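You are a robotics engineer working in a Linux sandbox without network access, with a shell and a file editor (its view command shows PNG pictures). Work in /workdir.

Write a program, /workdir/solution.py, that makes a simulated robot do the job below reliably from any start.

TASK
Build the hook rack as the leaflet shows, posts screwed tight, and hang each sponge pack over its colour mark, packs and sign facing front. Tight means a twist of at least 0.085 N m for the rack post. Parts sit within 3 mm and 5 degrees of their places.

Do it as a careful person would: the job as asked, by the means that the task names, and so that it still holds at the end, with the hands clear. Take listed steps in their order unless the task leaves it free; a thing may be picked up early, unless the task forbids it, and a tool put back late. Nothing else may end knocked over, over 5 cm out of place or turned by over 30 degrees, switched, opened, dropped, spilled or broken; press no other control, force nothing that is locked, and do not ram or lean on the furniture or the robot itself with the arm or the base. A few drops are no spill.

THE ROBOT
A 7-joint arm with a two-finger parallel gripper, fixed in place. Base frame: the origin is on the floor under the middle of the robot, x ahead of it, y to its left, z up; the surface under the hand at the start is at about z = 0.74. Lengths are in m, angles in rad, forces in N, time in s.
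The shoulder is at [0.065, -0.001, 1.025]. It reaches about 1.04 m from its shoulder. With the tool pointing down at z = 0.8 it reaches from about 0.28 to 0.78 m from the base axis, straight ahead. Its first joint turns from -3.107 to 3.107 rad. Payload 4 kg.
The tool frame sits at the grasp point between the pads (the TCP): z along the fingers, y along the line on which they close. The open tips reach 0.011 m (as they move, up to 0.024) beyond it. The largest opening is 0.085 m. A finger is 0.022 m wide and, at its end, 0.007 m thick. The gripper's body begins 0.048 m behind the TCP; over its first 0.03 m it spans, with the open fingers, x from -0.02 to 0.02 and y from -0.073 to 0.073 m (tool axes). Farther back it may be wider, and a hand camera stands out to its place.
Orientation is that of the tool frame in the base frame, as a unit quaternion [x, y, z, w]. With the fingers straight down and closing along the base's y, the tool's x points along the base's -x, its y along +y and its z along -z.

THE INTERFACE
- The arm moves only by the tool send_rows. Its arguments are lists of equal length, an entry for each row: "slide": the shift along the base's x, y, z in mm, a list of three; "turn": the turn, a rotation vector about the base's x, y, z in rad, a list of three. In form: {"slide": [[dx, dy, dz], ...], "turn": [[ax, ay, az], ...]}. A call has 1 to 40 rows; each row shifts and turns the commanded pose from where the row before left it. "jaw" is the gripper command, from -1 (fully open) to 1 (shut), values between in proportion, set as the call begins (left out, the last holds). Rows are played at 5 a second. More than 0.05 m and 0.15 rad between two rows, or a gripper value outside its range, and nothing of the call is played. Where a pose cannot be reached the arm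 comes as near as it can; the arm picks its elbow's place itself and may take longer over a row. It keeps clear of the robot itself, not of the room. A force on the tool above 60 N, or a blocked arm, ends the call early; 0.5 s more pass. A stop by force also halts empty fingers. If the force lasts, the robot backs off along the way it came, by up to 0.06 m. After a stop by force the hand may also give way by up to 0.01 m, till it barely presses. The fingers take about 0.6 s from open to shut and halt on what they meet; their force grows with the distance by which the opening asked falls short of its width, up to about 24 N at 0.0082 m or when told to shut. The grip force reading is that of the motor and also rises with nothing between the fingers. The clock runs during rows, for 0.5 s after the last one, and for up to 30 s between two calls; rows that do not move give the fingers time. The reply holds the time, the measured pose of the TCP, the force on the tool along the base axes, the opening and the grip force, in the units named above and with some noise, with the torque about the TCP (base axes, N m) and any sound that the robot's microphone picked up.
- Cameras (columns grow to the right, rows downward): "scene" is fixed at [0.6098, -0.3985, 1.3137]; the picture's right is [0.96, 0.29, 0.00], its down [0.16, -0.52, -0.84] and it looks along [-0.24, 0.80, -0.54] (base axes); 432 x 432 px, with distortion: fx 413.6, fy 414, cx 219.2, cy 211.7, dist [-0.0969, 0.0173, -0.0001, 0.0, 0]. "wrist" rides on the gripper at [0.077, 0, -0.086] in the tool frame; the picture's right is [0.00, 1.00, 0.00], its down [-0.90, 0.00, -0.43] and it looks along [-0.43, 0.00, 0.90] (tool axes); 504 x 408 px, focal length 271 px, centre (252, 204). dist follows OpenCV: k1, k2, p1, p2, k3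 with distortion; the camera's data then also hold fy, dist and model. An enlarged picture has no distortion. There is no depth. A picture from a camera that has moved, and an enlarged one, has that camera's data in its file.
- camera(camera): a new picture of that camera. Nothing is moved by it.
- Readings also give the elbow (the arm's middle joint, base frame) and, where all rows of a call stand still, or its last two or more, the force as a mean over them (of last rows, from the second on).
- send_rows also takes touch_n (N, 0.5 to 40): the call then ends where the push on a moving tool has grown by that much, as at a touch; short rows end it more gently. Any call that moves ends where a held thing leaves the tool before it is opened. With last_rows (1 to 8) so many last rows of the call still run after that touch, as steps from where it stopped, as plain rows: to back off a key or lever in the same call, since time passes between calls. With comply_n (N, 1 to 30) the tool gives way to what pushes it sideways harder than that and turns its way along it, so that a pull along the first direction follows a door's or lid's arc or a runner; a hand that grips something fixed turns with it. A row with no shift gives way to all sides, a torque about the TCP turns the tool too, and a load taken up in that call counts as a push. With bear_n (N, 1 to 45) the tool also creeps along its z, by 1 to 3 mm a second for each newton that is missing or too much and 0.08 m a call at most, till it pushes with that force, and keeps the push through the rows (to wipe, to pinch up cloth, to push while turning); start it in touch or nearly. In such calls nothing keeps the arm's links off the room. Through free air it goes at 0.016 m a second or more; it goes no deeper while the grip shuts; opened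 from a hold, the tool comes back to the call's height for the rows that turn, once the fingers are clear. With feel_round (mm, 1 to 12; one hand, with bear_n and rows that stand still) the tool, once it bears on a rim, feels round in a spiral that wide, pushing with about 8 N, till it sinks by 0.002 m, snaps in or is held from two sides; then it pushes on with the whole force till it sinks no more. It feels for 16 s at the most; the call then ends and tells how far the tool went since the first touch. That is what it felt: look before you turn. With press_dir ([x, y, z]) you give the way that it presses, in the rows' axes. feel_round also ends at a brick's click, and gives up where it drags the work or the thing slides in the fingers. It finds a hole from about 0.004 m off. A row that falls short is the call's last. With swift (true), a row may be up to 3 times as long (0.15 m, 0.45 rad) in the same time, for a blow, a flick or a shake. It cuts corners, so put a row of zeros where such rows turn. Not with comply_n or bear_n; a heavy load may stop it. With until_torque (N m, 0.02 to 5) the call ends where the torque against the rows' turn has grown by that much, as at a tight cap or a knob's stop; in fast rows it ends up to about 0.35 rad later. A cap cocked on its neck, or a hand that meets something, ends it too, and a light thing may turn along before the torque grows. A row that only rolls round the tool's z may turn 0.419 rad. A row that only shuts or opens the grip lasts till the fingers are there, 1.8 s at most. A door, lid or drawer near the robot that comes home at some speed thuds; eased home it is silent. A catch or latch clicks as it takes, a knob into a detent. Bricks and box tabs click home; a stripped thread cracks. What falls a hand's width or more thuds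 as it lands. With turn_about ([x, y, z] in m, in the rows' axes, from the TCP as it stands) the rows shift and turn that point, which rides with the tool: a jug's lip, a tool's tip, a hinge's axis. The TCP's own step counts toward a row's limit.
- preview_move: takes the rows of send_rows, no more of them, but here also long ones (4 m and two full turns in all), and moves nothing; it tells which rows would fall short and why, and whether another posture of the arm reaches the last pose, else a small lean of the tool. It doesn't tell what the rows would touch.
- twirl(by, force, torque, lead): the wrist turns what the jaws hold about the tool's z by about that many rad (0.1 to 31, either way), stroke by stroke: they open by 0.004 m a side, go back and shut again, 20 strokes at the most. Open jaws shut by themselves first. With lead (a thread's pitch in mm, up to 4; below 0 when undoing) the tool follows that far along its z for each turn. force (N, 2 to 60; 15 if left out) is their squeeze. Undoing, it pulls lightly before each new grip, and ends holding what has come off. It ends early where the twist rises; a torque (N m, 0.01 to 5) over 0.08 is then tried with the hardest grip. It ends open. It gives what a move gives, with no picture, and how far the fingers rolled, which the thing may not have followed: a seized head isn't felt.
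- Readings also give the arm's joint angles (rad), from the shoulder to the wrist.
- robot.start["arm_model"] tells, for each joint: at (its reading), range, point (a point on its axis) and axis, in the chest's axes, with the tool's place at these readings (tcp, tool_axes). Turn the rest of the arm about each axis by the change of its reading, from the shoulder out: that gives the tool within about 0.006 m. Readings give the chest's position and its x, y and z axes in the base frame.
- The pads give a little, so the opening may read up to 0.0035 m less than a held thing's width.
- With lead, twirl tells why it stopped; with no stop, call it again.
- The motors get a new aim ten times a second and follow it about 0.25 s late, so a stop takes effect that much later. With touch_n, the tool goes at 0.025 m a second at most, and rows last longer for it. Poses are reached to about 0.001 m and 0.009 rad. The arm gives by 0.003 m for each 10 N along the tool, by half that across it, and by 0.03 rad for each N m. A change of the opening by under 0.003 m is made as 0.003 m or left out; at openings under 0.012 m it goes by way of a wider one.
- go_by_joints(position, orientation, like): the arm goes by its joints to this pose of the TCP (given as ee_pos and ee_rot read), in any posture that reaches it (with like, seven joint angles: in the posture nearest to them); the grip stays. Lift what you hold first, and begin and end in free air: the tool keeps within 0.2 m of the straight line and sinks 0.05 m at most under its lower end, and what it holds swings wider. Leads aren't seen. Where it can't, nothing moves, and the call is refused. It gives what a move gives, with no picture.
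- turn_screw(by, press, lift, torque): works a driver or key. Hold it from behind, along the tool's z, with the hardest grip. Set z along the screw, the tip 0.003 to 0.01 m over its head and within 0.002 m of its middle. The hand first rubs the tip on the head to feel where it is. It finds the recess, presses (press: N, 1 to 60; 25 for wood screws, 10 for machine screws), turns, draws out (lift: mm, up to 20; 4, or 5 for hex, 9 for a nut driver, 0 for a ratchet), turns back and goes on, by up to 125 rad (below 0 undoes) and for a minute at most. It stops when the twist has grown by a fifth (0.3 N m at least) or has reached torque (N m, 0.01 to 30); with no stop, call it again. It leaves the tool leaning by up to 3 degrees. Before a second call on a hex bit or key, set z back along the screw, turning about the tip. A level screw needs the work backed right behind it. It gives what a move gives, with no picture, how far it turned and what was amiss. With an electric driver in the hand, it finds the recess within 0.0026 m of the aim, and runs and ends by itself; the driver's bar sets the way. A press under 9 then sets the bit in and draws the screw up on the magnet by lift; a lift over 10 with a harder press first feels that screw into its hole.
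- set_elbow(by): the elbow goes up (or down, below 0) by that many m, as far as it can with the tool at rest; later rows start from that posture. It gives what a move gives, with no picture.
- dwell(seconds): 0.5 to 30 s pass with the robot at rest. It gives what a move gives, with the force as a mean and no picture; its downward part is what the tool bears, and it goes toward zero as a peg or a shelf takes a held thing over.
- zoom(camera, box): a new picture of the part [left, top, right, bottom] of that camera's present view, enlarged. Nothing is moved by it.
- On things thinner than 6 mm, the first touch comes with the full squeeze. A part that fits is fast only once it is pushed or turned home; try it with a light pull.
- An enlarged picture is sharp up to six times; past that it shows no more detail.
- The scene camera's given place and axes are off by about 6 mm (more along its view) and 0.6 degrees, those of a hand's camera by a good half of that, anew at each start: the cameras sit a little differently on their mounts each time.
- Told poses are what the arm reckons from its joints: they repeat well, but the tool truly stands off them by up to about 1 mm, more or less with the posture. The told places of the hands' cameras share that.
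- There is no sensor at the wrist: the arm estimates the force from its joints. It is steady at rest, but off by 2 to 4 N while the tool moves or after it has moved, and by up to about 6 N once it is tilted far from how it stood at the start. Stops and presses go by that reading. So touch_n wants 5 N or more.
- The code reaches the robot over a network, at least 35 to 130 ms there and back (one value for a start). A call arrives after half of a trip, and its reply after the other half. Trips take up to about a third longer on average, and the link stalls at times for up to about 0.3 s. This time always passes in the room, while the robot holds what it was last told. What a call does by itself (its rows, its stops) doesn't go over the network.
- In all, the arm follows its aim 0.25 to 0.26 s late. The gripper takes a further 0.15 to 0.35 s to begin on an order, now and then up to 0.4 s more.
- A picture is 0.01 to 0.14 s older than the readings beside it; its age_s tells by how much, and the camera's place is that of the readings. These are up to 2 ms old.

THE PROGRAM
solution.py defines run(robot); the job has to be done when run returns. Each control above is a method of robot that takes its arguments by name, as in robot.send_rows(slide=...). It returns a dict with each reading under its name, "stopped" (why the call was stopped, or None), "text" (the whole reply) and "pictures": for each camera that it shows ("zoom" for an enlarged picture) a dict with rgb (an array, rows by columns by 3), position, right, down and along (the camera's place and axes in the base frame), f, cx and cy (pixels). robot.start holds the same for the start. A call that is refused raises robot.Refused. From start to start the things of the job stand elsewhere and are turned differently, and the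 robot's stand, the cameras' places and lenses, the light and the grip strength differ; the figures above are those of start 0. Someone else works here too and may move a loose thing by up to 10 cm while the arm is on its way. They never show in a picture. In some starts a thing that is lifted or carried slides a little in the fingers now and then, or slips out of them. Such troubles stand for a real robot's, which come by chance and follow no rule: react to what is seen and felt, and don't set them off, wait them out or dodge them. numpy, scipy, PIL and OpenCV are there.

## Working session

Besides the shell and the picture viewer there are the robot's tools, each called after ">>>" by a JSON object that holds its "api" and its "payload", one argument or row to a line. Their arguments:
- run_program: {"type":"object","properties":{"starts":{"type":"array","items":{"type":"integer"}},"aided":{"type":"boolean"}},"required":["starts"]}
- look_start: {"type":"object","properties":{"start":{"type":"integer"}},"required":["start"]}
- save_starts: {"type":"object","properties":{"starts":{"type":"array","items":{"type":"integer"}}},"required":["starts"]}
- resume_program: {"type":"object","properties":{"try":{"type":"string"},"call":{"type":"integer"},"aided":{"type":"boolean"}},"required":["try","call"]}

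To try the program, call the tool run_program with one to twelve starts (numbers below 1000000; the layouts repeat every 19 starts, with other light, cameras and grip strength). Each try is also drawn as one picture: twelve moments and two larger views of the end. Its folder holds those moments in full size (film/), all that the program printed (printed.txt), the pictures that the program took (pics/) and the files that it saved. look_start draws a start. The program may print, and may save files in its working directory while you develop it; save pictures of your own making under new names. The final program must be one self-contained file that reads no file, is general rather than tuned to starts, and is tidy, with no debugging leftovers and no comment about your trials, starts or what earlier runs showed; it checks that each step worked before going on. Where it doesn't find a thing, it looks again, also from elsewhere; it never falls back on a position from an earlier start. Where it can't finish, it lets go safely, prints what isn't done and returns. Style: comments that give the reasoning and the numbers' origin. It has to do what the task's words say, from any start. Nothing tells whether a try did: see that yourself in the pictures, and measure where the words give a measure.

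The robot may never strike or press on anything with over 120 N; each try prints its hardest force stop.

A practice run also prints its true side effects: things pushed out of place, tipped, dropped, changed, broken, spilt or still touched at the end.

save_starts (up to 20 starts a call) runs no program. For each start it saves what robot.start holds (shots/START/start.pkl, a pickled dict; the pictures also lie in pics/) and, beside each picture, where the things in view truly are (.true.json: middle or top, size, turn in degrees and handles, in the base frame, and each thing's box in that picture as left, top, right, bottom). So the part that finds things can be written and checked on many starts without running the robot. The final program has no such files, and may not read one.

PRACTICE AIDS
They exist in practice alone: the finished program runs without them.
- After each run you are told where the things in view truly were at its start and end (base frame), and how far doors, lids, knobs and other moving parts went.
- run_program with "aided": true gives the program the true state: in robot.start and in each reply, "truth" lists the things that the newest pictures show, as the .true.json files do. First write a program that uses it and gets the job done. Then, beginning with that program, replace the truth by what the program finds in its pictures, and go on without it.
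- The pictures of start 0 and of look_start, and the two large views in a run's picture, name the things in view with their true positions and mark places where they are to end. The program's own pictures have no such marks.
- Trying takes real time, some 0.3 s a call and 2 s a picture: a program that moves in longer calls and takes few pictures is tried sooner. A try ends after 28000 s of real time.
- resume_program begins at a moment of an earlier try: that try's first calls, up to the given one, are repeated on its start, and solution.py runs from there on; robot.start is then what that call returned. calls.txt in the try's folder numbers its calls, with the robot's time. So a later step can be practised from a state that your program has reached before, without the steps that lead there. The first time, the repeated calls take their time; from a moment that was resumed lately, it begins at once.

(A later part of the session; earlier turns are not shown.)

```bash
cd /workdir; sed -n 274,630p src/h_job.py
```

```text
        self.scene.take_stock(views, patch, (170, 170), leaning=True)

    def hunt(self, attempt):
        """Look for missing parts all over the table, and closely at whatever unknown thing is new there."""
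        self.survey(shift_by=(0, 70, -70)[attempt % 3])
        for heap in self.scene.new_heaps():
            if not self.scene.complete:
                self.search_round(heap, self.close_ups(Thing(PACKS, pose((*heap[:2], TABLE))), extra=True)[0])
        self.check_doubts()

    def locate(self, slot):
        """A loose part for a slot, measured closely just now."""
        self.scene.mirages.clear()
        for attempt in range(7):
            if not self.candidates(slot) or attempt == 4:
                self.hunt(attempt + self.setbacks)
            for thing in self.candidates(slot)[:1]:
                if self.confirm(thing, attempt > 0):
                    return thing
        raise Trouble(f"no {slot.kind.name} is to be found")

    # ------------------------------------------------------------ planning a grip

    def route(self, slot, offer=np.eye(4)):
        """The poses through which a part goes into its slot."""
        place = self.scene.base @ slot.place
        if slot.kind is not PACKS:
            return [shift(z=slot.height) @ place @ offer, place @ offer]
        # The hole follows the hook's rod over its bent tip, and then sinks onto it. The rod dips
        # under the pack, which takes it 1 mm toward the bar.
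        hook = self.scene.fitted[slot.name.replace("pack", "hook")].pose @ offer
        holes = apply(hook, [np.array(HOOK_TIP) - 26 * Y, np.array(HOOK_TIP) - 6 * Y, HOOK_TIP,
                             (0, BEND_Y, ROD_Z), (0, PACK_Y - 1, ROD_Z), (0, PACK_Y - 1, ROD_Z - 2.7)])
        return [pose(hole - HOLE_Z * Z, place[:3, :3]) for hole in holes]

    def ranked(self, tool, routes):
        """The routes that the arm can take a part along with the tool at that pose on it.

        The easiest come first, and those that end well away from the table's edge.
        """
        arm, costs = self.arm, []
        for route in routes:
            first, last = route[0] @ tool, route[-1] @ tool
            if last[2, 2] < 0.1:  # the hand doesn't come from below
                costs.append((max(map(arm.strain, (first, last, last @ shift(z=-LEAST_BACK))))
                              + abs(arm.posture(last)[3]) / 5 + 2 * (1 + last[2, 2]), route))
        inland = self.scene.inland(np.array([route[-1][:3, 3] for _, route in costs]).reshape(-1, 3))
        return sorted(((cost + brink, route) for (cost, route), brink in zip(costs, 2.5 - inland.clip(0, 100) / 40)
                       if cost < 8), key=lambda c: c[0])

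    @staticmethod
    def first_clear(kind, tool, ranked, points, shut, opened):
        """The first of these routes that has room for the hand, also as it opens and draws back."""
        for cost, route in ranked[:40]:
            tools = [P @ tool for P in route]
            if (all(clearance(points, hand(round(shut)), T) > 1.5 for T in tools[::-1])
                    and all(clearance(points, hand(round(opened)), tools[-1] @ shift(z=-back)) > 2
                            for back in np.linspace(0, kind.back, 6))):
                return cost, route
        return np.inf, None

    def plan(self, thing, routes, fitting):
        """The easiest grip that takes a part from where it lies along one of the routes.

        Gives the grip, the part's pose as it is to be gripped, and the route; or None.
        """
        if not routes:
            return None
        kind, points = thing.kind, self.scene.obstacles(thing)
        spins = [turn(Z * spin) for spin in kind.spins]
        starts = [[thing.pose @ S] for S in spins]
        routes = [[P @ S for P in route] for route in routes for S in spins]
        options = []
        for grip in (grip for grip in kind.grips if grip.fits or not fitting):
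            cost, start = self.first_clear(kind, grip.take, self.ranked(grip.take, starts), points, grip.width, grip.gap)
            options.append((grip.cost + cost, grip, start))
        best, least = None, np.inf
        for cost, grip, start in sorted(options, key=lambda option: option[0]):
            if cost >= least - 0.3:  # no better one is to come, or hardly
                break
            more, route = self.first_clear(kind, grip.tool, self.ranked(grip.tool, routes), points,
                                           grip.width, grip.width + RELEASE)
            if cost + more < least:
                best, least = (grip, start[0], route), cost + more
        LOG('plan', kind.name, fitting, round(least, 2), best and (best[0].width, best[0].gap, best[0].take[:3, 2].round(2), np.array(self.arm.posture(best[1] @ best[0].take)), np.array(self.arm.posture(best[2][-1] @ best[0].tool))))
        return best

    def free_places(self, thing, rest, points):
        """For each turn about the vertical, the places on the table that are roomy and near, the best first."""
        scene, kind, origin = self.scene, thing.kind, self.arm.shoulder * [1, 1, 0] + TABLE * Z
        azimuth, tree = bearing(scene.base[:3, 3] - origin), cKDTree(points[:, :2])
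        spots = np.array([origin + radius * heading(azimuth + swing)
                          for radius in range(300, 660, 20) for swing in np.arange(-400, 400, 20) / radius])
        spots = spots[scene.on_table(spots)]
        # Should it slip or topple there, it is not to go over the table's edge.
        costs = np.linalg.norm(spots - thing.middle, axis=1) / 20 - scene.inland(spots).clip(0, 120) / 4
        outline = np.vstack([kind.shape.corners[::2], kind.shape.cloud[::len(kind.shape.cloud) // 50]])
        for yaw in [0] if kind is POSTS and rest[2, 2] > 0.9 else np.arange(12) * FULL / 12:
            turned = turn(Z * yaw) @ shift(*-apply(rest, kind.middle)[:2]) @ rest
            covered = (spots[:, None] + apply(turned, outline))[..., :2]
            room = tree.query(covered)[0].min(1).clip(0, 45) * scene.on_table(covered).all(1)
            chosen = []
            for i in np.argsort(costs - room):
                if room[i] > 12 and all(np.linalg.norm(spots[i] - other) > 45 for other in chosen):
                    chosen.append(spots[i])
            yield [pose(spot) @ turned for spot in chosen[:30]]

    def places_at_posts(self, rest, points):
        """For each post, the poses all round it in which the sign leans on it like a ladder."""
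        rest = turn(Z * HALF * (rest[1, 2] < 0)) @ rest
        gap = apply(rest, SIGN.corners)[:, 1].max() + 8.5  # from the post's axis; the shaft's radius is 7
        for post in (thing for thing in self.scene.fitted.values() if thing.kind is POSTS):
            places = [pose((*post.pose[:2, 3], TABLE)) @ turn(Z * yaw) @ shift(x, -gap) @ rest
                      for x in (-20, 20, -45, 45) for yaw in np.arange(36) * FULL / 36]
            yield [P for P in places if self.scene.on_table(apply(P, SIGN.corners)).all()
                   and clearance(points, SIGN, P) > 0.8]

    def parking(self, thing, rest, onward, keep_free=()):
        """Routes down to places on the table at which one of the onward grips can take the part with ease."""
        arm, kind, points = self.arm, thing.kind, np.vstack([self.scene.obstacles(thing), *keep_free])
        toppled = inv(rest) @ kind.rests[1][0] if kind is BARS and -0.8 < rest[2, 2] < -0.3 else np.eye(4)
        tools = [(toppled @ turn(Z * spin) @ grip.take, grip.gap) for grip in onward for spin in kind.spins]
        tools = [(tool, gap) for tool, gap in tools if (rest @ tool)[2, 2] < -0.55]

        def handy(P):
            return all(np.abs(apply(P - T, kind.shape.corners)).max() > 15 for T in thing.tried) and any(
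                arm.strain(P @ tool) < 0.5 and all(clearance(points, hand(round(gap)), P @ tool @ shift(z=-back)) > 2.5
                                                   for back in (0, kind.back / 2, kind.back)) for tool, gap in tools)

        propped = kind is SIGNS and 0.5 < rest[2, 2] < 0.8
        lists = list(self.places_at_posts(rest, points) if propped else self.free_places(thing, rest, points))
        # A hook is let go just above the table, as the fingertips may reach lower than it does.
        return [[shift(z=25) @ P, shift(z=2.5 * (kind is HOOKS)) @ P] for places in lists
                for P in itertools.islice(filter(handy, places), 72 // len(lists))]

    def fitting_grips(self, thing, route):
        """The grips with which a part could go along a route, were it to lie right for them."""
        kind, points = thing.kind, self.scene.obstacles(thing)
        routes = [[P @ turn(Z * spin) for P in route] for spin in kind.spins]
        return [grip for grip in kind.grips if grip.fits and self.first_clear(
            kind, grip.tool, self.ranked(grip.tool, routes), points, grip.width, grip.width + RELEASE)[1]]

    def rests(self, thing):
        """The ways to set a part down: upright if possible, else more so than it lies, else as it lies."""
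        kind, as_it_lies = thing.kind, pose(axes=thing.pose[:3, :3])
        upright, *others = (rest for rest, _ in kind.rests)
        return [upright, *(rest for rest in others + kind.props if rest[2, 2] > thing.pose[2, 2] + 0.3),
                shift(z=-apply(as_it_lies, kind.shape.corners)[:, 2].min()) @ as_it_lies]

    # ------------------------------------------------------------ handling a part

    def squeeze(self):
        """The opening to ask for. A pack is a light carton: 4 mm under its width gives about 7 N."""
        return self.grip.width - 4 if self.held.kind is PACKS else 0

    def holding(self):
        return self.held is not None and self.squeeze() + 1.5 < self.arm.opening < self.grip.width + 3

    def by_pin(self):
        """Whether a post has slid so far that the fingers have shut on its 8 mm pin."""
        return self.held.kind is POSTS and self.arm.opening < 11

    def pick(self, thing, grip, start):
        arm, kind = self.arm, thing.kind
        grip.cost += 0.5  # so that another grip gets its turn if this one keeps failing
        arm.jaws(grip.gap)
        self.reach(arm.drawn_back(start @ grip.take, kind.back))
        for back, speed in ((15, 10), (0, 4)):
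            # The part may have been moved since it was last seen.
            view = arm.close_up(apply(start, kind.shape.corners))
            others = self.scene.others(thing)
            if len(view.edges(kind.shape, start, others)) > 30:  # else the fingers hide it
                start, score = fit(kind.shape, start, [view], (1.5, 1.5, 0.2, 0.1, 0.1, 1), (2, 1, 0.5), others)
                LOG('hover', back, desc(start), round(score, 2))
                if score < 0.65 * kind.sure:
                    raise Trouble(f"the {kind.name} isn't where it was")
            self.move(start @ grip.take @ shift(z=-back), speed, touch_n=8)
        self.held, self.grip, self.hold = thing, grip, inv(grip.tool)
        arm.jaws(self.squeeze())
        LOG('closed', arm.opening, arm.reply['grasp_force'], arm.force)
        if not self.holding() or arm.opening < grip.width - 4:
            self.held = None
            arm.jaws(grip.gap)
            raise Trouble(f"the fingers didn't close on the {kind.name}")
        grip.cost -= 0.5

    def carry(self, P):
        """Lift the held part and take it to a pose.

        It may slide down on the way and would then strike things sideways, so it comes in from
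        above, after another look at how it lies in the fingers.
        """
        arm = self.arm
        self.move(shift(z=30) @ arm.tool, 8)
        self.measure_hold()
        if self.held.kind is SIGNS and np.linalg.norm((self.hold @ self.grip.tool)[:3, 3]) > 18:  # of the 30 mm gripped
            raise Trouble("the sign has slid nearly out of the fingers")
        above = shift(z=self.held.kind.sag) @ P @ inv(self.hold)
        above = above if arm.strain(above) < 1.5 else arm.within_reach(above, above[:3, 3])
        if arm.strain(above) < 3 and clearance(self.scene.obstacles(self.held), self.body(), above) > 8:
            self.travel(above)
            self.measure_hold()
        self.reach(P @ inv(self.hold))

    def measure_hold(self, in_rack=False):
        """See how the part lies in the fingers now. In the rack other parts may hide it, which is no fault.

        Between flat pads it can only slide down and swivel. That matters, as one view tells little of depth.
        """
        arm, kind = self.arm, self.held.kind
        if not self.holding():
            raise Trouble(f"the {kind.name} has slipped out of the fingers")
        T = arm.tool @ self.hold
        view = arm.close_up(apply(T, kind.shape.corners))
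        pads, closing = apply(arm.tool, (0, 0, fingertip(arm.opening) - 8)), arm.tool[:3, 1]
        axes = frame(closing, 0.05 * arm.tool[:3, 2] - Z)
        count = 5 if kind.long or self.by_pin() else 3  # these can move further without falling out
        if self.by_pin():
            T = shift(z=min(0, pads[2] - 8 - apply(T, Z * SHOULDER)[2])) @ T
        guesses = [pose(slide * axes[:, 1]) @ turn(closing * swivel * DEG, pads) @ T
                   for slide in (0, 4, 8, 14, 21)[:count] for swivel in (0, -5, 5, -11, 11)[:count]]
        slack = (3 if self.by_pin() else 0.25, 3, 0.3, 0.5, 0.5, 4)
        if kind is SIGNS and self.grip.fits:
            # It is seen edge on, so how far it has slid is told by the size of its ring.
            ring = arm.close_up(apply(T, circle(near_ring(T, view.eye), 14)[:, :3]))
            T = best_fit(RIMS, guesses, [ring], (3, 20, 1, 2, 0.1, 0.1), (3, 1.5, 0.7, 0.3, 0.12), None, axes, pads)[0]
            guesses, slack = [T if in_rack else sight_through_ring(T, ring)], (0.1, 0.1, 0.3, 0.5, 0.5, 0.05)
        T, score = best_fit(kind.shape, guesses, [view], slack, (3, 1.5, 0.7, 0.4),
                            self.scene.others(self.held), axes, pads)
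        D = inv(arm.tool) @ T @ self.grip.tool  #DBG
        LOG('hold', apply(D, Z * (fingertip(arm.opening) - 8)) - Z * (fingertip(arm.opening) - 8), rotvec(D) / DEG, round(score, 2))
        if score > 0.65 * kind.sure:
            self.hold = inv(arm.tool) @ T
        elif not in_rack:
            raise Trouble(f"the {kind.name} doesn't lie in the fingers as it should")
        self.held.pose = arm.tool @ self.hold
        return view

    def follow(self, route, force=7):
        """Take the held part slowly along a route, up to a touch. Gives the tool poses that it passed."""
        arm = self.arm
        tools = [arm.tool] + [P @ inv(self.hold) for P in route]
        poses = [T for a, b in zip(tools, tools[1:]) for T in glide(a, b, 3)]
        arm.play(poses, touch_n=force)
        return poses[:1 + np.argmin([np.linalg.norm((T - arm.tool)[:3, 3]) for T in poses])]

    def let_go(self):
        arm, thing = self.arm, self.held
        thing.pose, self.held = arm.tool @ self.hold, None
        arm.jaws(self.grip.width + RELEASE)
        self.move(arm.drawn_back(arm.tool, thing.kind.back), 8)

    def set_down(self, route):
        """Lower the held part onto the table. The route's end is aimed past, as only a touch is sure."""
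        self.measure_hold()
        self.follow([route[0], shift(z=-0.5) @ route[-1]], 5)
        self.let_go()

    def park(self, thing, fitting=(), keep_free=()):
        """Move a part to a free place, for when it is in the way or no grip takes it straight to its slot.

        Best is a place from which one of the fitting grips takes it. Else it should be one from which it can
        be turned further up, with the hand within 55 degrees of upright and off the table.
        """
        rests = self.rests(thing)
        turning = [grip for grip in thing.kind.grips if any(
            T[2, 2] < -0.55 and apply(T, hand(round(grip.width + RELEASE)).corners)[:, 2].min() > 0
            for T in (rest @ grip.tool for rest in rests[:-1]))]
        thing.tried.append(thing.pose)
        for rest in rests:
            for onward in (fitting, turning):
                plan = onward and self.plan(thing, self.parking(thing, rest, onward, keep_free), False)
                if plan:
                    grip, start, route = plan
                    self.pick(thing, grip, start)
                    self.carry(route[0])
                    thing.score = 1.0  # the first choice among its like from now on
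                    self.set_down(route)
                    return True
        thing.snags += 1
        return False

    def shoves(self, thing, points):
        """The shifts along the table that bring a part further into the open, each with the room that it then has."""
        scene, tall = self.scene, cKDTree(points[points[:, 2] > TABLE + 30, :2])
        in_the_way = points[points[:, 2] > thing.solid.corners[:, 2].min() + 6]
        for angle in np.arange(16) * FULL / 16:
            most = max(35, tall.query(thing.middle[:2])[0])  # the upright hand needs 40 to 60 mm
            for length in range(10, 200, 10):
                way = length * heading(angle)
                T, middle = pose(way) @ thing.pose, thing.middle + way
                if (thing.kind.shape.distance(apply(inv(T), in_the_way)).min() < min(3, length / 10 - 2)
                        or scene.inland(middle) < min(20, scene.inland(thing.middle)) or most > 80):
                    break
                room = tall.query(middle[:2])[0]
                if room > most + 15:
                    most = room
                    yield way, room

    def shove(self, thing):
        """Push or rake a part that no grip can get at into the open. Tells whether the hand has room for that."""
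        arm, points, fingers = self.arm, self.scene.obstacles(thing), hand(SHOVING)
        cloud = apply(thing.pose, thing.kind.shape.cloud)
        middle, height, everything, options = cloud.mean(0), np.ptp(cloud[:, 2]), np.vstack([points, cloud]), []
        level = cloud[:, 2].min() + np.clip(height / 4, 5, 10)  # low, so that it slides rather than tips
        ways = list(self.shoves(thing, points))
        for lean, swing, yaw in itertools.product((0, 15, 28, 40, 52, 65), *[np.arange(16) * FULL / 16] * 2):
            T = turn(heading(swing) * lean * DEG) @ pose(axes=tool_axes(yaw)) @ shift(z=-fingertip(SHOVING))
            T = pose((*middle[:2], level - apply(T, Shape(pads(SHOVING)).corners)[:, 2].min())) @ T
            if (lean or not swing) and arm.strain(T) < 3 and clearance(points, fingers, T) > 2:
                # The fingers should meet it squarely, with their flanks or their backs.
                options += [(arm.strain(T) + lean / 20 + np.linalg.norm(way) / 60 - min(room, 70) / 12
                             + abs(np.sin(2 * (yaw - bearing(way)))), way, T) for way, room in ways]
        for _, way, T in sorted(options, key=lambda option: option[0])[:1500]:
            behind = next(by for by in itertools.count(10, 4) 
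                          if fingers.distance(apply(inv(T), cloud[::3] + by * unit(way))).min() > 3)
            start = pose(-behind * unit(way)) @ T
            end, leave = pose(way + 4 * unit(way)) @ start, pose(way) @ start
            for over in (start, shift(z=height) @ start):
                inward, outward = [over @ shift(z=-60), over, start], [start, end, leave, leave @ shift(z=-60)]
                if all(arm.strain(P) < 3.5 and clearance(near, fingers, P) > 2
                       for near, stops in ((everything, inward[::-1]), (points, outward))
                       for a, b in zip(stops, stops[1:]) for P in glide(a, b, 15)):
                    LOG('shove', thing.kind.name, way @ self.scene.base[:3, :3], T[:3, 2] @ self.scene.base[:3, :3], np.array(arm.posture(T)))
                    self.push(thing, way, inward, outward)
                    return True
        return False

    def push(self, thing, way, inward, outward):
        arm = self.arm
        arm.jaws(SHOVING)
        self.reach(inward[0])
        thing.score, thing.snags = 0.0, 0  # it will have to be looked for
        for T in inward[1:]:
            self.move(T, 5, touch_n=8)
        thing.pose = pose(way) @ thing.pose
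        for T in outward[1:]:
            self.move(T, 5, touch_n=8)

    def clear_round(self, points, within, without=None):
        """Park the loose part that lies nearest to some points. Tells whether there was one, and it has gone."""
        thing = self.scene.neighbour(points, within, without)
        return thing is not None and (not self.confirm(thing, False) or self.park(thing, keep_free=[points]))

    def free_hand(self):
        """Leave the hand empty and clear after a setback."""
        arm, thing = self.arm, self.held
        if self.holding():
            thing.pose = arm.tool @ self.hold
            if any(self.nearly_in(thing, slot) for slot in self.undone() if slot.kind is thing.kind is PACKS):
                return self.let_go()  # it is on its hook, which would come along
            tool, points = inv(self.hold), self.scene.obstacles(thing)
            for rest in self.rests(thing):
                routes = [[P @ turn(Z * spin) for P in route]
                          for route in self.parking(thing, rest, thing.kind.grips) for spin in thing.kind.spins]
                _, route = self.first_clear(thing.kind, tool, self.ranked(tool, routes), points,
                                            arm.opening, arm.opening + RELEASE)
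```

```bash
cd /workdir; cat src/g_scene.py
```

```text
# ---------------------------------------------------------------- what is where

def resting(shape, about_x=0, about_y=0):
    """The shape turned by these degrees, with its lowest point at height 0."""
    R = turn(Y * about_y * DEG) @ turn(X * about_x * DEG)
    return shift(z=-apply(R, shape.corners)[:, 2].min()) @ R


class Grip:
    """A way to hold a part: the tool's pose in the part's frame.

    The fingertips end depth beyond the point and come along down, but for a lean (in degrees) about
    the line on which they close. They open by play on each side first. Not every grip will do for
    fitting the part. To reach a thin part far out, the hand may take it askew, tipped toward one
    pad: the part rights itself between the pads as they close.
    """

    def __init__(self, point, closing, down, lean, width, depth, cost, fits, play, skew):
        approach = turn(closing * lean * DEG)[:3, :3] @ down
        self.tool = pose(point + approach * (depth - fingertip(width)), frame(approach, closing))
        self.take = self.tool @ turn(X * skew * DEG, Z * (fingertip(width) - 8))
        self.width, self.gap, self.fits = width, width + 2 * play, fits
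        self.cost = cost + abs(lean) / 40 + abs(skew) / 10 + (8 - play) / 6


def grips(point, closing, leans, width, depth, cost=0.0, fits=True, skews=(0,), down=-Z):
    """Grips with the camera on either side, and with ample or little room for the fingers."""
    return [Grip(np.array(point), side * closing, down, side * lean, width, depth, cost, fits, play, skew)
            for lean in leans for side in (1, -1) for play in (8, 4) for skew in skews]


def either(*angles):
    return sorted({*angles, *(-a for a in angles)})


class Kind:
    """A kind of part.

    rests lists the ways in which it may lie, the usual ones first, each with the turn about the
    vertical after which its edges look the same. spins are the turns about its own z that make no
    difference to the job. sure is the least share of edges that a clear view of it confirms. back is
    how far from a grip the fingertips are well above the whole part. front gives points of its
    printed face that are pale and points that are coloured; on its back they aren't both. glint is a
    shape with the edges that show best from afar. leans are the turns about x and y (in degrees) near
    which it may be found after it has dropped onto something. props are the turns about x at which
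    it is let go when no grip can stand it up at once: it then leans on a post, or topples on.
    """

    def __init__(self, name, shape, rests, sure, back=0, holds=(), spins=(0,), front=None, glint=None,
                 leans=(), props=()):
        self.name, self.shape, self.rests, self.sure, self.back = name, shape, rests, sure, back
        self.holds, self.spins, self.front, self.glint = holds, spins, front, glint or shape
        self.leans = [resting(shape, *angles) for angles in leans]
        self.props = [shift(z=3) @ resting(shape, angle) for angle in props]  # the lower finger needs room
        self.middle = (shape.corners.min(0) + shape.corners.max(0)) / 2
        self.long = bool(np.ptp(shape.corners[:, 0]) > 200)  # bar and sign, which span both posts
        # How much lower it may come to hang, and still be held: posts, bar and sign have the length for more.
        self.sag = 45 if np.ptp(shape.corners, axis=0).max() > 150 else 20

    @cached_property
    def grips(self):
        """Those of the holds in which the open hand stays clear of the part itself."""
        return [grip for grip in self.holds
                if hand(round(grip.gap)).distance(apply(inv(grip.take), self.shape.cloud)).min() > 1.5]


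HALF, FULL = np.pi, 2 * np.pi
# A post can be screwed in only if it is held from above. Leaning grips, near its centre of mass,
# serve to stand it up or to fetch it from afar.
POSTS = Kind("post", POST, [(resting(POST), 0), (resting(POST, 94), FULL)], 0.33, 75,
             grips((0, 0, 96), X, [0], 14, 0)
             + grips((0, 0, 100), X, either(30, 45), 14, 10, 0.5, False)
             + grips((0, 0, 55), X, either(40, 50, 60, 75), 14, 2, 0, False)
             + grips((0, 0, 55), X, either(90, 105, 120, 135), 14, 5, 0, False)
             + [g for z in (32, 80, 100) for g in grips((0, 0, z), X, either(60, 90, 120, 140), 14, 4, 2, False)],
             spins=np.arange(24) * 15 * DEG, leans=[(x, 0) for x in (15, 30, 50, 70, 82, 104, 115)],
             glint=Shape([rod((0, 0, 0), (0, 0, 14), 15), rod((0, 0, 14), (0, 0, SHOULDER), 5),
                          rod((0, 0, SHOULDER), (0, 0, POST_HEIGHT), 3.2)], step=1))
# Bar and sign are held off their middle, toward the camera, so that it sees one of the rings.
# A bar that lies on its side is fitted with the hand level. One on its back is toppled on its side.
BARS = Kind("bar", BAR, [(resting(BAR), HALF), (resting(BAR, 90), FULL), (resting(BAR, 180), HALF)], 0.6, 45,
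            [g for x in (-42, 42) for g in grips((x, 0, 3), Y, [0], 6, 0)
             + grips((x, 0, 6), Y, either(0, 15, 30), 6, 0, 0.2, skews=either(0, 7, 14)) if g.tool[0, 0] * x > 0]
            + [g for x in (-35, 35) for g in grips((x, 0, 9), Z, either(25, 35), 18, 0, 1, down=Y)
               + grips((x, -3, 9), Z, either(45, 55), 18, 0, 1, down=Y)
               + grips((x, 0, 5), Y, either(0, 15), 6, 0, 1, False, down=Z)],
            spins=(0, HALF), leans=list(itertools.product((0, 90), (4, 9, 16, 28))), props=[125])
# A sign that lies flat is taken by a ring, short of the ring's middle so that the lower finger stays
# off the table as the sign is propped up. At 50 degrees it needs a friction of 0.35 not to slide.
SIGNS = Kind("sign", SIGN, [(resting(SIGN), HALF), (resting(SIGN, 101), FULL)], 0.6, 50,
             [g for x, cost in ((-42, 0), (42, 0), (-85, 1.5), (85, 1.5))
              for g in grips((x, 0, 22 + 8 * cost), Y, either(0, 15, 30), 4, 0, cost, skews=either(0, 7, 14))
              if g.tool[0, 0] * x > 0]
             + [g for side in (-1, 1) for down in (Y, -Y)
                for g in grips((side * 130.5, 0, 9), Z, [0], 18, -1, 1, False, down=down)
                + grips((side * 127, 0, 9), Z, either(15), 18, -2.6, 1.5, False, down=down)],
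             front=([(x, -2, 28) for x in (-98, -82, 82, 98)], [(x, -2, 40) for x in (-62, -55, 55, 62)]),
             leans=[(x, 0) for x in (20, 40, 60, 80)] + list(itertools.product((0, 95), (4, 10, 20))),
             props=either(50))
PACKS = Kind("pack", PACK, [(resting(PACK), HALF), (resting(PACK, 90), FULL), (resting(PACK, 0, 90), FULL)], 0.5, 58,
             grips((0, 0, 54), X, either(0, 5, 10, 15, 30, 45, 60), 44, 6)
             + grips((0, 0, 32), X, either(75, 90, 110, 130), 44, 6, 1, False, either(0, 15))
             + [g for z in (18, 38) for g in grips((0, 0, z), X, either(30, 45, 60, 80, 100, 125, 150, 180), 44, 2, 1.5, False)]
             + grips((0, 0, 35), Y, either(0, 30, 45, 60, 90, 110, 130), 30, 6, 1, False, either(0, 15)),
             front=([(x, -15, z) for x in (-11, 11) for z in (37, 42)],
                    [(x, -15, z) for x in (-3, 3) for z in (17, 20)]),
             leans=[(a, 0) for a in (22, 45, 68, 112, 135)] + [(0, a) for a in (22, 45, 68, 112)]
             + list(itertools.product((25, 90), (-55, -25, 25, 55))))
# A hook is held across its saddle, with the fingertips short of its rod. In a tight spot it is
# fetched by the rod, which the hand can come at from all round.
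HOOKS = Kind("hook", HOOK, [(resting(HOOK, *angles), FULL) for angles in ((4, 0), (0, 90), (0, -90), (-9, 180))],
             0.44, 45,
             grips((0, 0, ROD_Z), Y, either(0, 15, 30, 45, 60), 12.6, -4.7)
             + grips((0, 0, ROD_Z), Y, either(45), 12.6, -7.2, 0.3)
             + [g for x in (-10, 10) for g in grips((x, 0, ROD_Z), Y, either(0, 15), 12.6, -4.7, 0.6)]
             + grips((0, 0, 2), Y, either(90), 12.6, 3, 0, False)
             + grips((0, 0, ROD_Z), Y, either(120, 135), 12.6, -3.8, 0, False)
             + grips((0, 0, -5), X, either(0, 20), 16, 6, 1, False)
             + [g for roll in (*either(0, 20, 70, 90, 110, 160), 180) for y in (-24, -42) for lean in either(0, 20, 40)
                for g in grips((0, y, ROD_Z), turn(Y * roll * DEG)[:3, 0], [lean], 3.5, 2.5 - abs(lean) / 8, 1.2, False,
                               down=-turn(Y * roll * DEG)[:3, 2])],
             leans=list(itertools.product((-35, 35), (0, 90, -90, 180))) + [(0, a) for a in either(45, 135)])
HOLDERS = Kind("holder", HOLDER, [(resting(HOLDER), FULL)], 0.5)
STOCK = ((SIGNS, 1), (BARS, 1), (PACKS, 3), (POSTS, 2), (HOLDERS, 1), (HOOKS, 3))


class Thing:
    """A part with its pose, and how well the last pictures of it matched."""

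    def __init__(self, kind, T, score=1.0):
        self.kind, self.pose, self.score = kind, T, score
        self.colour, self.faced = None, not kind.front  # faced: whether its front is told from its back
        self.tried = []  # the poses from which it had to be moved, so that it isn't put back there
        self.snags = 0  # how often no grip was found for it; its like go first, which may make room

    @property
    def middle(self):
        return apply(self.pose, self.kind.middle)

    @property
    def solid(self):
        return self.kind.shape.moved(self.pose)

    def overlaps(self, other):
        """Whether the two would have to pass through each other. Unlike parts may nest closely."""
        near = 0.5 if other.kind is self.kind else -1.5
        return (other.solid.distance(apply(self.pose, self.kind.shape.cloud[::3])) < near).mean() > 0.12

    def same_as(self, other):
        return other.kind is self.kind and np.abs(apply(other.pose - self.pose, self.kind.shape.corners)).max() < 6

    def settled(self, steps):
        """The pose in which it would come to rest on the table and on some level boxes."""
        T, shape = self.pose, self.kind.shape
        for _ in range(2):
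            points, middle = apply(T, np.vstack([shape.corners, shape.cloud[::7]])), apply(T, self.kind.middle)
            ground = np.max([np.where((np.abs(apply(inv(P), points)) < half)[:, :2].all(1), P[2, 3] + half[2], TABLE)
                             for P, half, _ in steps], axis=0)
            # As low as it can sink, tilting a little, with no point under the ground.
            rise = np.column_stack([np.ones(len(points)), np.cross(points - middle, Z)[:, :2]])
            lift, *tilt = linprog([1, 0, 0], -rise, points[:, 2] - ground,
                                  bounds=[(None, None), (-0.15, 0.15), (-0.15, 0.15)]).x
            T = shift(z=lift) @ turn((*tilt, 0), middle) @ T
        return T

    def remeasured(self, views, others, closely=False, leaning=False):
        """The part as these views show it.

        From afar only a hook is taken to lean on things, unless told. A close look also tries the part
        further along its length, since a long part's edges match nearly as well when it has been shifted.
        """
        free = 6 if closely or leaning or self.kind is HOOKS else 1
        length = np.eye(3)[np.ptp(self.kind.shape.corners, axis=0).argmax()]
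        guesses = [self.pose @ pose(d * length) for d in ((0, -6, 6, -12, 12) if closely else (0,))]
        if closely and self.kind is BARS:  # only its shallow notches tell which way up it is
            guesses += [T @ turn(Y * HALF, BARS.middle) for T in guesses]
        return Thing(self.kind, *best_fit(self.kind.shape, guesses, views, (3, 3, free, free, free, 3),
                                          (6, 3, 1.5, 0.7)[not leaning:], others, jolts=25 * closely))

    def read_print(self, views, others):
        """Turn the pose so that the print is on its front, if the views make that plain."""
        evidence = 0.0
        for view, side in itertools.product(views, (1, -1)):
            points = apply(self.pose, np.array(self.kind.front) * [1, side, 1])
            squarely = -side * self.pose[:3, 1] @ unit(view.eye - self.middle)
            if squarely > 0.25 and view.shows(points.reshape(-1, 3), others).all():
                rgb = view.colours(points) + 1
                pale, coloured = (1 - rgb.min(2) / rgb.max(2)).mean(1)
                evidence += side * squarely * np.clip(0.65 - pale / coloured, -0.35, 0.35)
        self.faced = abs(evidence) > 0.08  # a square view of one face is worth 0.35
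        if self.faced and evidence < 0:
            self.pose = self.pose @ turn(Z * HALF)


def best_views(views, thing, others=None):
    """The five finest of the views that show most of a thing."""
    cloud = thing.kind.shape.cloud
    points = apply(thing.pose, cloud[np.linspace(0, len(cloud) - 1, 40).astype(int)])
    return sorted((v for v in views if v.shows(points, others).mean() > 0.45),
                  key=lambda v: np.linalg.norm(v.eye - thing.middle) / v.focal)[:5]


def hue(views, points, others=None):
    """The most strongly coloured of what the points show, as a direction that shade and glare don't change."""
    rgb = np.vstack([view.colours(points[None])[0][view.shows(points, others)] for view in views])
    rgb = rgb[np.argsort(np.ptp(rgb, axis=1))[len(rgb) // 2:]]
    return unit(np.median(unit(rgb - rgb.mean(1, keepdims=True)), axis=0))


class Scene:
    """Everything known about the table."""

    def __init__(self, base):
        self.base, self.adrift = base, False  # adrift: the base has moved since it was measured
        self.leaflet = None
        self.loose, self.fitted = [], {}
        self.clutter = np.zeros((0, 3))
        self.strangers = np.zeros((0, 3))  # the clutter as it was when all parts were known, so none was among it
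        self.table_colour = None
        self.ground = np.zeros((0, 2))  # the outline of what is surely table
        self.mirages = []  # matches from afar that a close look didn't bear out

    def things(self, without=None):
        return [t for t in [*self.loose, *self.fitted.values()] if t is not without]

    def missing(self, kind):
        return dict(STOCK)[kind] - sum(t.kind is kind for t in self.things())

    @property
    def complete(self):
        return not any(self.missing(kind) for kind, _ in STOCK if kind.holds)

    def neighbour(self, points, within, without):
        """The loose part that lies nearest to the points, if one is within that distance."""
        parts = [(t.solid.distance(points).min(), t) for t in self.loose if t.kind.holds and t is not without]
        return min([(within, None), *parts], key=lambda part: part[0])[1]

    def shapes(self, without=None):
        return ([(BASE, self.base)] + [(LEAFLET, self.leaflet)] * (self.leaflet is not None)
                + [(t.kind.shape, t.pose) for t in self.things(without)])

    def others(self, without=None):
        """All that may hide a thing."""
        return Shape([solid for shape, T in self.shapes(without) for solid in shape.moved(T).solids])

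    def obstacles(self, without=None):
        return np.vstack([self.clutter] + [apply(T, shape.cloud) for shape, T in self.shapes(without)])

    def possible(self, thing):
        """A match that reaches well into the table or the base is a false one."""
        points = apply(thing.pose, thing.kind.shape.cloud[::3])
        plate = Shape(BASE.solids[:1]).moved(self.base)
        return points[:, 2].min() > TABLE - 5 and plate.distance(points).min() > -4.5

    def note_ground(self, bare):
        """Note what is surely table. The floor may look the same, so bare points count only in the
        rectangle that the standing things span; the leaflet stands square to the table's edges."""
        standing = [thing.solid for thing in self.loose if thing.score > 1.2 * thing.kind.sure]
        corners = np.vstack([s.corners for s in [*standing, BASE.moved(self.base), LEAFLET.moved(self.leaflet)]])
        corners = corners[corners[:, 2] < TABLE + 6]
        spanned, square = apply(inv(self.leaflet), corners)[:, :2], apply(inv(self.leaflet), bare)[:, :2]
        within = ((square > spanned.min(0) - 10) & (square < spanned.max(0) + 10)).all(1)
        ground = np.vstack([self.ground, corners[:, :2], bare[within, :2]])
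        self.ground = ground[ConvexHull(ground).vertices]

    def inland(self, points):
        """How far points lie within what is surely table."""
        sides = ConvexHull(self.ground).equations
        return -(points[..., :2] @ sides[:, :2].T + sides[:, 2]).max(-1)

    def on_table(self, points):
        return self.inland(points) > 0

    def move_rack(self, base):
        for thing in self.fitted.values():
            thing.pose = base @ inv(self.base) @ thing.pose
        self.base = base

    def remeasure_rack(self, views, slack):
        """Move the base, and all that is fitted to it, to where the views show them."""
        parts = [solid for thing in self.fitted.values() for solid in thing.solid.moved(inv(self.base)).solids]
        rack = Shape(BASE.solids + parts, BASE.drawn, 3)
        others = sum((thing.solid for thing in self.loose), LEAFLET.moved(self.leaflet))
        base, score = fit(rack, self.base, views, (slack, slack, 0.1, 0.01, 0.01, slack / 4),
                          (2 * slack, 1.5, 0.7, 0.5), others)
        LOG('rack', apply(inv(self.base), base[:3, 3]), round(rotvec(base @ inv(self.base))[2] / DEG, 2), round(score, 2))
        self.adrift = score < 0.35  # a true match is about twice as good
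        if self.adrift:
            raise Trouble("the rack isn't where it was")
        self.move_rack(base)

    def field(self, views, middle, half, step=2.5):
        """What the views show of a patch of the table, without the things that are known."""
        field = Field(views, middle, half, self.table_colour, step)
        for shape, T in self.shapes():
            field.explain(shape, T, flat=shape in (BASE, HOLDER))
        return field

    def take_stock(self, views, middle, half, leaning=False):
        """Check the loose parts that the views show, and search them for the ones that are missing."""
        for thing in list(self.loose):
            others = self.others(thing)
            near = best_views(views, thing, others)
            if len(near) > 1:
                now = thing.remeasured(near, others, leaning=leaning)
                thing.pose, thing.score = now.pose, now.score
                if now.score < 0.7 * thing.kind.sure:
                    self.loose.remove(thing)
        field = self.field(views, middle, half)

        def guesses(kind, count):
            yield from ((poses, False) for poses in self.guesses(field, kind, count))
            if leaning:  # its angle is then known only roughly, which a coarser grid forgives
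                coarse = self.field(views, middle, half, 2.5 if kind is HOOKS else 4)
                yield [T for lean in kind.leans for T in coarse.search(kind.glint, lean, count + 3)], True

        for kind, _ in STOCK:
            missing = self.missing(kind)
            if kind is HOOKS and missing > 0:
                field.ignore_wider(26)  # a hook's saddle is 22 mm at most
            for thing in self.identify(views, kind, missing, guesses(kind, missing)) if missing > 0 else []:
                if kind is PACKS:
                    thing.colour = hue(best_views(views, thing), apply(thing.pose, PACK.cloud[::5]))
                self.loose.append(thing)
                field.explain(kind.shape, thing.pose, flat=kind is HOLDERS)
        LOG('stock', *[f'{t.kind.name}{t.middle[0]:.0f},{t.middle[1]:.0f},{t.middle[2]:.0f}:{t.score:.2f}' for t in self.loose])
        return field

    def new_heaps(self):
        """The places of the three largest unknown things that haven't always been there."""
        points = self.clutter[cKDTree(self.strangers).query(self.clutter, distance_upper_bound=20)[0] > 20]
        points, heaps = points[LEAFLET.distance(apply(inv(self.leaflet), points)) > 45], []
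        while len(points) > 10 and len(heaps) < 3:
            heaps.append(points[cKDTree(points).query_ball_point(points, 30, return_length=True).argmax()])
            points = points[np.linalg.norm(points - heaps[-1], axis=1) > 120]
        return heaps

    def guesses(self, field, kind, count):
        """Lists of poses at which parts of a kind may lie, the likeliest list first."""
        holders = [thing for thing in self.loose if thing.kind is HOLDERS]
        for holder in holders if kind is HOOKS else []:
            yield [holder.pose @ shift(x, 0, RAIL) @ turn(X * 3 * DEG) for x in range(-55, 56, 5)]
        # A part that slipped just as it was fitted may hang in the rack, if not in its place.
        if kind is HOOKS and "bar" in self.fitted:
            yield [self.base @ shift(x, BAR_Y, BAR_Z + NOTCH_FLOOR + 1.5) @ turn(Z * spin) @ turn(X * HOOK_SAG)
                   for x in range(-105, 106, 7) for spin in (0, HALF)]
        for hook in (thing for thing in self.fitted.values() if thing.kind is HOOKS and kind is PACKS):
            yield [pose(apply(hook.pose, (0, y, ROD_Z - 3)) - HOLE_Z * Z, self.base[:3, :3]) @ turn(Z * yaw * DEG)
                   for y in range(-56, -19, 6) for yaw in either(0, 15, 30)]
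        if kind is SIGNS and "bar" in self.fitted:  # or it lies across the hooks
            yield [T for angle in (50, 70, 90, 110) for T in field.search(SIGN, shift(z=HOOKS_Z) @ resting(SIGN, angle), 4)]
        # The plate and the holder's foot are of one height.
        steps = BASE.moved(self.base).solids[:1] + [holder.solid.solids[0] for holder in holders]
        for height, (rest, period) in itertools.product((0, PLATE), kind.rests):
            poses = field.search(kind.glint if period == FULL else kind.shape, shift(z=height) @ rest, count + 8, period)
            # From afar, one end may pass for the other.
            poses += [turn(Z * HALF, apply(T, kind.middle)) @ T for T in poses[:count + 2] if period == FULL]
            settled = [Thing(kind, T).settled(steps) for T in poses]
            yield poses + [S for S, T in zip(settled, poses) if abs(apply(S - T, kind.middle)[2]) > 2]

    def identify(self, views, kind, count, guesses):
        """The best matches of a kind that show in two views and don't share their place with anything."""
        others, taken = self.others(), self.things()

        def measured(things, **how):
            seen = [(thing, best_views(views, thing, others)) for thing in things]
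            return [thing.remeasured(near, others, **how) for thing, near in seen if len(near) > 1]

        def distinct(things, most):
            best = []
            for thing in sorted(things, key=lambda t: -t.score):
                if (len(best) < most and self.possible(thing) and not any(map(thing.same_as, self.mirages))
                        and not any(map(thing.overlaps, best + taken))):
                    best.append(thing)
            return best

        found = []
        for poses, leaning in guesses:
            found = distinct(found + measured([Thing(kind, T) for T in poses], leaning=leaning), count + 3)
            if sum(t.score > kind.sure for t in found) >= count:
                return found[:count]
        return [t for t in distinct(measured(found, closely=True), count) if t.score > 0.75 * kind.sure]


def clearance(points, shape, T):
    """How far a shape at a pose stays from the points and from the table, up to 40 mm."""
    points = apply(inv(T), points)
    points = points[((points > shape.corners.min(0) - 40) & (points < shape.corners.max(0) + 40)).all(1)]
    above = apply(T, shape.corners)[:, 2].min() - TABLE
    return min(40, above, shape.distance(points).min() if len(points) else 40)
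```

```bash
cd /workdir; cat src/e_find.py
```

```text
def find_base(view):
    """The base's pose, from its three marks: round spots on a pale ground, in a row."""
    pale = cv2.GaussianBlur(view.rgb.min(2), (0, 0), 0.7)
    spots = []
    for level in np.percentile(pale, 99) * np.linspace(0.9, 0.5, 5):
        for outline in cv2.findContours(np.uint8(pale < level), cv2.RETR_LIST, cv2.CHAIN_APPROX_NONE)[0]:
            rim = view.on_plane(outline[:, 0].astype(float), TABLE + PLATE)
            middle = rim.mean(0)
            radii = np.linalg.norm(rim - middle, axis=1)
            if (abs(radii.mean() - MARK_RADIUS) < 2.5 and radii.std() < 1.2
                    and all(np.linalg.norm(middle - spot) > 10 for spot in spots)):
                spots.append(middle)
    found = [(None, 0.35)]
    for a, b, c in itertools.permutations(spots, 3):
        if abs(np.linalg.norm(c - a) - np.ptp(MARKS)) < 8 and np.linalg.norm(a + c - 2 * b) < 6:
            guess = pose(b - PLATE * Z) @ turn(Z * bearing(c - a)) @ shift(y=-MARK_Y)
            found.append(fit(BASE, guess, [view], (5, 5, 8, 0.5, 0.5, 2), (5, 3, 1.5)))
    return max(found, key=lambda f: f[1])[0]


def near_ring(T, eye):
    """The middle of the top of the sign's ring that is nearer to the eye, in the sign's frame."""
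    return np.array([np.copysign(STUDS[1][0], apply(inv(T), eye)[0]), 0, RING_HEIGHT])


def sight_through_ring(T, view):
    """The sign's pose, tipped about the ring under the camera so that the bore's far rim fits too.

    Seen edge on, little else tells whether the other end hangs down.
    """
    top = near_ring(T, view.eye)
    rim = circle(top * X, BORE, step=0.5)

    def evidence(P):
        eye = apply(inv(P), view.eye)
        through = rim[:, :3] + (eye - rim[:, :3]) * RING_HEIGHT / eye[2]
        edges = rim[np.linalg.norm(through - top, axis=1) < BORE - 0.3]
        return view.confirms(edges, P, 0.15) if len(edges) else 0.0

    best = max((T @ turn(np.array([roll, tip, 0]) * DEG, top) for roll in (0, -0.6, 0.6, -1.2, 1.2)
                for tip in np.arange(-18, 18, 0.4)), key=evidence)
    LOG('sight', round(evidence(best), 1), rotvec(inv(T) @ best) / DEG)
    return best if evidence(best) > 13 else T  # of 58 samples; stray edges don't make up a quarter circle


def calibrate(views, fingers, base):
    """Find how the camera truly sits, and the base's pose.

    The views show the base from all round. Only its marks are used: a glaring plate looks larger
    than it is, but a spot keeps its middle. The view of the fingers ties the result to the pads.
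    Gives the mount, the base's pose, and the share of edges that matched.
    """
    tip = fingertip(fingers.opening)
    outline = np.vstack([line((11, y, tip - 3), (-11, y, tip - 3), step=1) + [0, 0, 3, 0, 0, 0]
                         for y in np.array([-0.5, 0.5]) * fingers.opening]
                        + [line((-11, y, tip - 4), (-11, y, tip - 30), step=1)
                           for y in np.array([-0.5, 0.5]) * fingers.opening])
    # The mount is off by some 4 mm and 0.4 degrees; the base lies level on the table.
    scale = np.array([4, 4, 4, *[0.4 * DEG] * 3, 10, 10, 1, 0.1 * DEG, 0.1 * DEG, 3 * DEG])
    start, state = pose((*base[:2, 3], TABLE)) @ turn(Z * bearing(base[:3, 0])), np.zeros(12)
    for reach in np.repeat((9, 6, 4, 2, 1, 0.5, 0.5), 3):
        twist = scale * state
        mount, base = nudge(twist[:6], np.zeros(3)), nudge(twist[6:], start[:3, 3]) @ start
        rows, offsets, weights = [], [], []
        for view in [*views, fingers]:
            view.remount(mount)
            on_base = view is not fingers
            points, across, offset, weight = (view.seek(np.vstack(BASE.drawn), base, reach) if on_base
                                              else view.seek(outline, view.tool, max(reach, 1)))
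            by_mount = -twist_rows(points, across, view.eye) @ np.kron(np.eye(2), view.camera[:3, :3])
            rows.append(np.hstack([by_mount, on_base * twist_rows(points, across, base[:3, 3])]) * scale)
            offsets.append(offset)
            # The pads' edges can only be told apart once the marks have come close.
            weights.append(weight * (view.shows(points) if on_base else 2 * (reach <= 2)))
        rows, offsets, weights = map(np.concatenate, (rows, offsets, weights))
        weighted = rows.T * weights / max(reach, 1) ** 2
        state += np.linalg.solve(weighted @ rows + np.eye(12), weighted @ offsets - state)
    return mount, base, match(BASE, base, views)


class Field:
    """What several views show above a patch of the table, as grids of level slices."""

    def __init__(self, views, middle, half, table_colour, step=2.5):
        """middle is a pose on the table and half the patch's extent along its x and y."""
        self.middle, self.step = middle, step
        self.views = [view.narrowed(504) for view in views]  # a plain picture is finer than the grid
        ticks = [np.arange(-h, h, step) for h in half]
        self.grid = apply(middle, np.stack([*np.meshgrid(*ticks, indexing="ij"),
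                                            np.zeros([len(t) for t in ticks])], -1)).astype(np.float32)
        self.bare = [self.bare_table(view, table_colour) for view in self.views]
        self.features = [self.describe(*each) for each in zip(views, self.views, self.bare)]

    @staticmethod
    def bare_table(view, colour):
        """Shade and glare change the table's brightness, but hardly its hue."""
        ratio = (cv2.GaussianBlur(view.rgb, (0, 0), 0.7) + 1.0) / colour
        light = ratio.mean(2)
        alike = (np.abs(np.log(ratio / light[..., None])) < 0.13).all(2)
        # The camera sets its exposure anew for each picture.
        usual = light[alike & view.open & (light > 0.6) & (light < 1.6)]
        light /= np.median(usual) if len(usual) else 1
        return alike & (light > 0.72) & (light < 1.45)

    def describe(self, fine, view, bare):
        """For each pixel: its edge (six numbers), whether it is bare table, whether it is of use.

        The edge is held as tt' - nn', where t runs along it and n across. With a direction d,
        d'(tt' - nn')d is then 1 for an edge along d, -1 for one across it, 0 on average for clutter.
        """
        rgb = cv2.GaussianBlur(np.float32(fine.rgb), (0, 0), 0.6)
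        gx, gy = (cv2.Sobel(rgb, cv2.CV_32F, *order, scale=0.25) for order in ((1, 0), (0, 1)))
        cos, sin = (gx * gx - gy * gy).sum(2), (2 * gx * gy).sum(2)
        limit = np.hypot(cos, sin) + (1.5 * EDGE_CONTRAST) ** 2
        cos, sin = (cv2.resize(part / limit, bare.shape[::-1], interpolation=cv2.INTER_AREA) for part in (cos, sin))
        weight, angle = np.hypot(cos, sin), np.arctan2(sin, cos)[..., None] / 2
        rays = view.rays()
        n = unit(np.cross(rays, np.cos(angle) * view.camera[:3, 1] - np.sin(angle) * view.camera[:3, 0]))
        features = np.dstack([weight[..., None] * (pairs(np.cross(rays, n)) - pairs(n)), bare, np.ones_like(bare)])
        pixel = (view.eye[2] - TABLE) / view.focal
        return cv2.GaussianBlur(np.float32(features * view.open[..., None]), (0, 0), 0.6 * self.step / pixel)

    def explain(self, shape, T, flat=False):
        """Take a known thing out of the search. Of a flat one, which may carry others, only the edges."""
        for view, features, bare in zip(self.views, self.features, self.bare):
            covered = view.silhouette(shape.moved(T), 2)
            bare |= covered
            features[covered, 6] = 0.5 * features[covered, 7]
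            if flat:
                covered = np.zeros(covered.shape, np.uint8)
                for pixel in view.project(apply(T, Shape(shape.solids, shape.drawn, 2).creases[:, :3]))[0]:
                    cv2.circle(covered, np.int32(np.clip(pixel.round(), -9, 999)), 3, 1, -1)
            features[covered > 0, :6] = 0

    def ignore_wider(self, width):
        """Take all that is wider than this out of the search, so that a small part stands out."""
        for view, features, bare in zip(self.views, self.features, self.bare):
            pixels = int(width * view.focal / (view.eye[2] - TABLE)) | 1
            disc = cv2.getStructuringElement(cv2.MORPH_ELLIPSE, (pixels, pixels))
            wide = cv2.morphologyEx(np.uint8(~bare), cv2.MORPH_OPEN, disc)
            wide = cv2.dilate(wide, np.ones((pixels // 3 | 1,) * 2)) > 0
            features[wide, :6], features[wide, 6] = 0, 0.5 * features[wide, 7]

    def gather(self, images, height):
        """The sum of one image of each view, as they lie on the level at that height."""
        grid = self.grid + np.float32(height * Z)
        return sum(cv2.remap(image, view.project(grid)[0].astype(np.float32), None, cv2.INTER_LINEAR)
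                   for view, image in zip(self.views, images))

    def responses(self):
        """A function that tells, in percent, how well the views bear out a wanted feature all over a level."""

        @lru_cache(32)
        def level(height):
            total = self.gather(self.features, height)
            return np.int8(100 * total[..., :7] / (total[..., 7:] + 0.7))

        @lru_cache(500)
        def response(height, *quarters):
            return np.int8((np.float32(level(height)) @ np.float32(np.array(quarters) / 4)).clip(-127, 127))

        return lambda height, wanted: response(3 * round(height / 3), *np.round(4 * wanted))

    def search(self, shape, rest, count, period=2 * np.pi):
        """The likeliest poses of a shape that lies in a rest pose, anywhere, turned by up to period.

        Its edges should show, its body should hide the table, and the table should show round it.
        """
        rest = shift(*-apply(rest, shape.corners).mean(0)[:2]) @ rest
        pick = np.random.default_rng(0).choice
        eyes = apply(inv(rest), [130 * heading(a) + 400 * Z for a in np.arange(4) * np.pi / 2 + 0.6])
        edges = pick(np.vstack([shape.edges(eye) for eye in eyes]), 120)
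        body = apply(rest, pick(shape.cloud, 300))
        around = (body + 22 * unit(np.random.default_rng(0).normal(size=body.shape) * [1, 1, 0])) * [1, 1, 0]
        around = around[np.linalg.norm((around[:, None] - body)[..., :2], axis=2).min(1) > 12]
        points = np.vstack([apply(rest, edges[:, :3]), body[:20], pick(around, 20)])
        radius = np.linalg.norm(points[:, :2], axis=1).max()
        rim = int(radius / self.step) + 2
        rows, columns = self.grid.shape[:2]
        best, best_yaw = np.full((rows, columns), -np.inf, np.float32), np.zeros((rows, columns))
        response = self.responses()
        for yaw in np.linspace(0, period, 1 + int(period * radius / (1.7 * self.step)), endpoint=False):
            R = turn(Z * yaw)[:3, :3]
            wanted = np.zeros((len(points), 7))
            wanted[:120, :6] = pairs(edges[:, 3:] @ (self.middle[:3, :3] @ R @ rest[:3, :3]).T) * [1, 1, 1, 2, 2, 2]
            wanted[120:, 6] = np.repeat([-1, 1], 20)
            total = np.zeros((rows + 2 * rim, columns + 2 * rim), np.int16)
            for (i, j, _), p, w in zip(rim - np.round(points @ R.T / self.step).astype(int), points, wanted):
                total[i:i + rows, j:j + columns] += response(p[2], w)
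            total = total[rim:-rim, rim:-rim]
            best_yaw[total > best] = yaw
            best = np.maximum(best, total)
        peaks = np.argwhere((best == cv2.dilate(best, np.ones((5, 5)))) & self.past_edge)
        peaks = sorted(map(tuple, peaks), key=lambda cell: -best[cell])[:count]
        return [pose(self.grid[cell], self.middle[:3, :3]) @ turn(Z * best_yaw[cell]) @ rest for cell in peaks]

    def seen_through(self, height):
        """Of the views that show each cell of a level, the share that see bare table through it."""
        masks = [np.float32(np.dstack([bare & view.open, view.open])) for view, bare in zip(self.views, self.bare)]
        through, seen = np.moveaxis(self.gather(masks, height), 2, 0)
        return through / np.maximum(seen, 1e-3)

    @cached_property
    def top(self):
        """The cells amid what looks like table, and a little way from its edge."""
        top = cv2.morphologyEx(np.uint8(self.seen_through(0) > 0.6), cv2.MORPH_OPEN, np.ones((5, 5)))
        if top.any():
            cv2.fillConvexPoly(top, cv2.convexHull(cv2.findNonZero(top)), 1)
        return cv2.erode(top, np.ones((5, 5))) > 0

    @property
    def past_edge(self):
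        """The cells behind the table's near edge. Before it lies the floor."""
        return np.maximum.accumulate(self.top) | ~self.top.any(0)

    def clutter(self):
        """Points on whatever else stands on the table: where hardly a view sees through to its top."""
        points, solid = [], np.uint8(self.past_edge)
        for height in np.arange(0, CLUTTER_HEIGHT, 8):
            solid = cv2.morphologyEx(solid & (self.seen_through(height) <= 0.2), cv2.MORPH_OPEN, np.ones((5, 5)))
            points.append(self.grid[::3, ::3][solid[::3, ::3] > 0] + (height + 8) * Z)
        return np.vstack(points)


CLUTTER_HEIGHT = 95  # the boxes and bottles round the work are all lower


def pairs(v):
    return v[..., [0, 1, 2, 0, 0, 1]] * v[..., [0, 1, 2, 1, 2, 2]]


def table_colour(views, base):
    """The colour that most of the ground round the base has."""
    ring = apply(base, [[(175, 90, 0) * heading(a) for a in np.linspace(0, 2 * np.pi, 90)]])
    return np.median(np.vstack([view.colours(ring, 1)[0][view.shows(ring[0])] for view in views]), axis=0)
```

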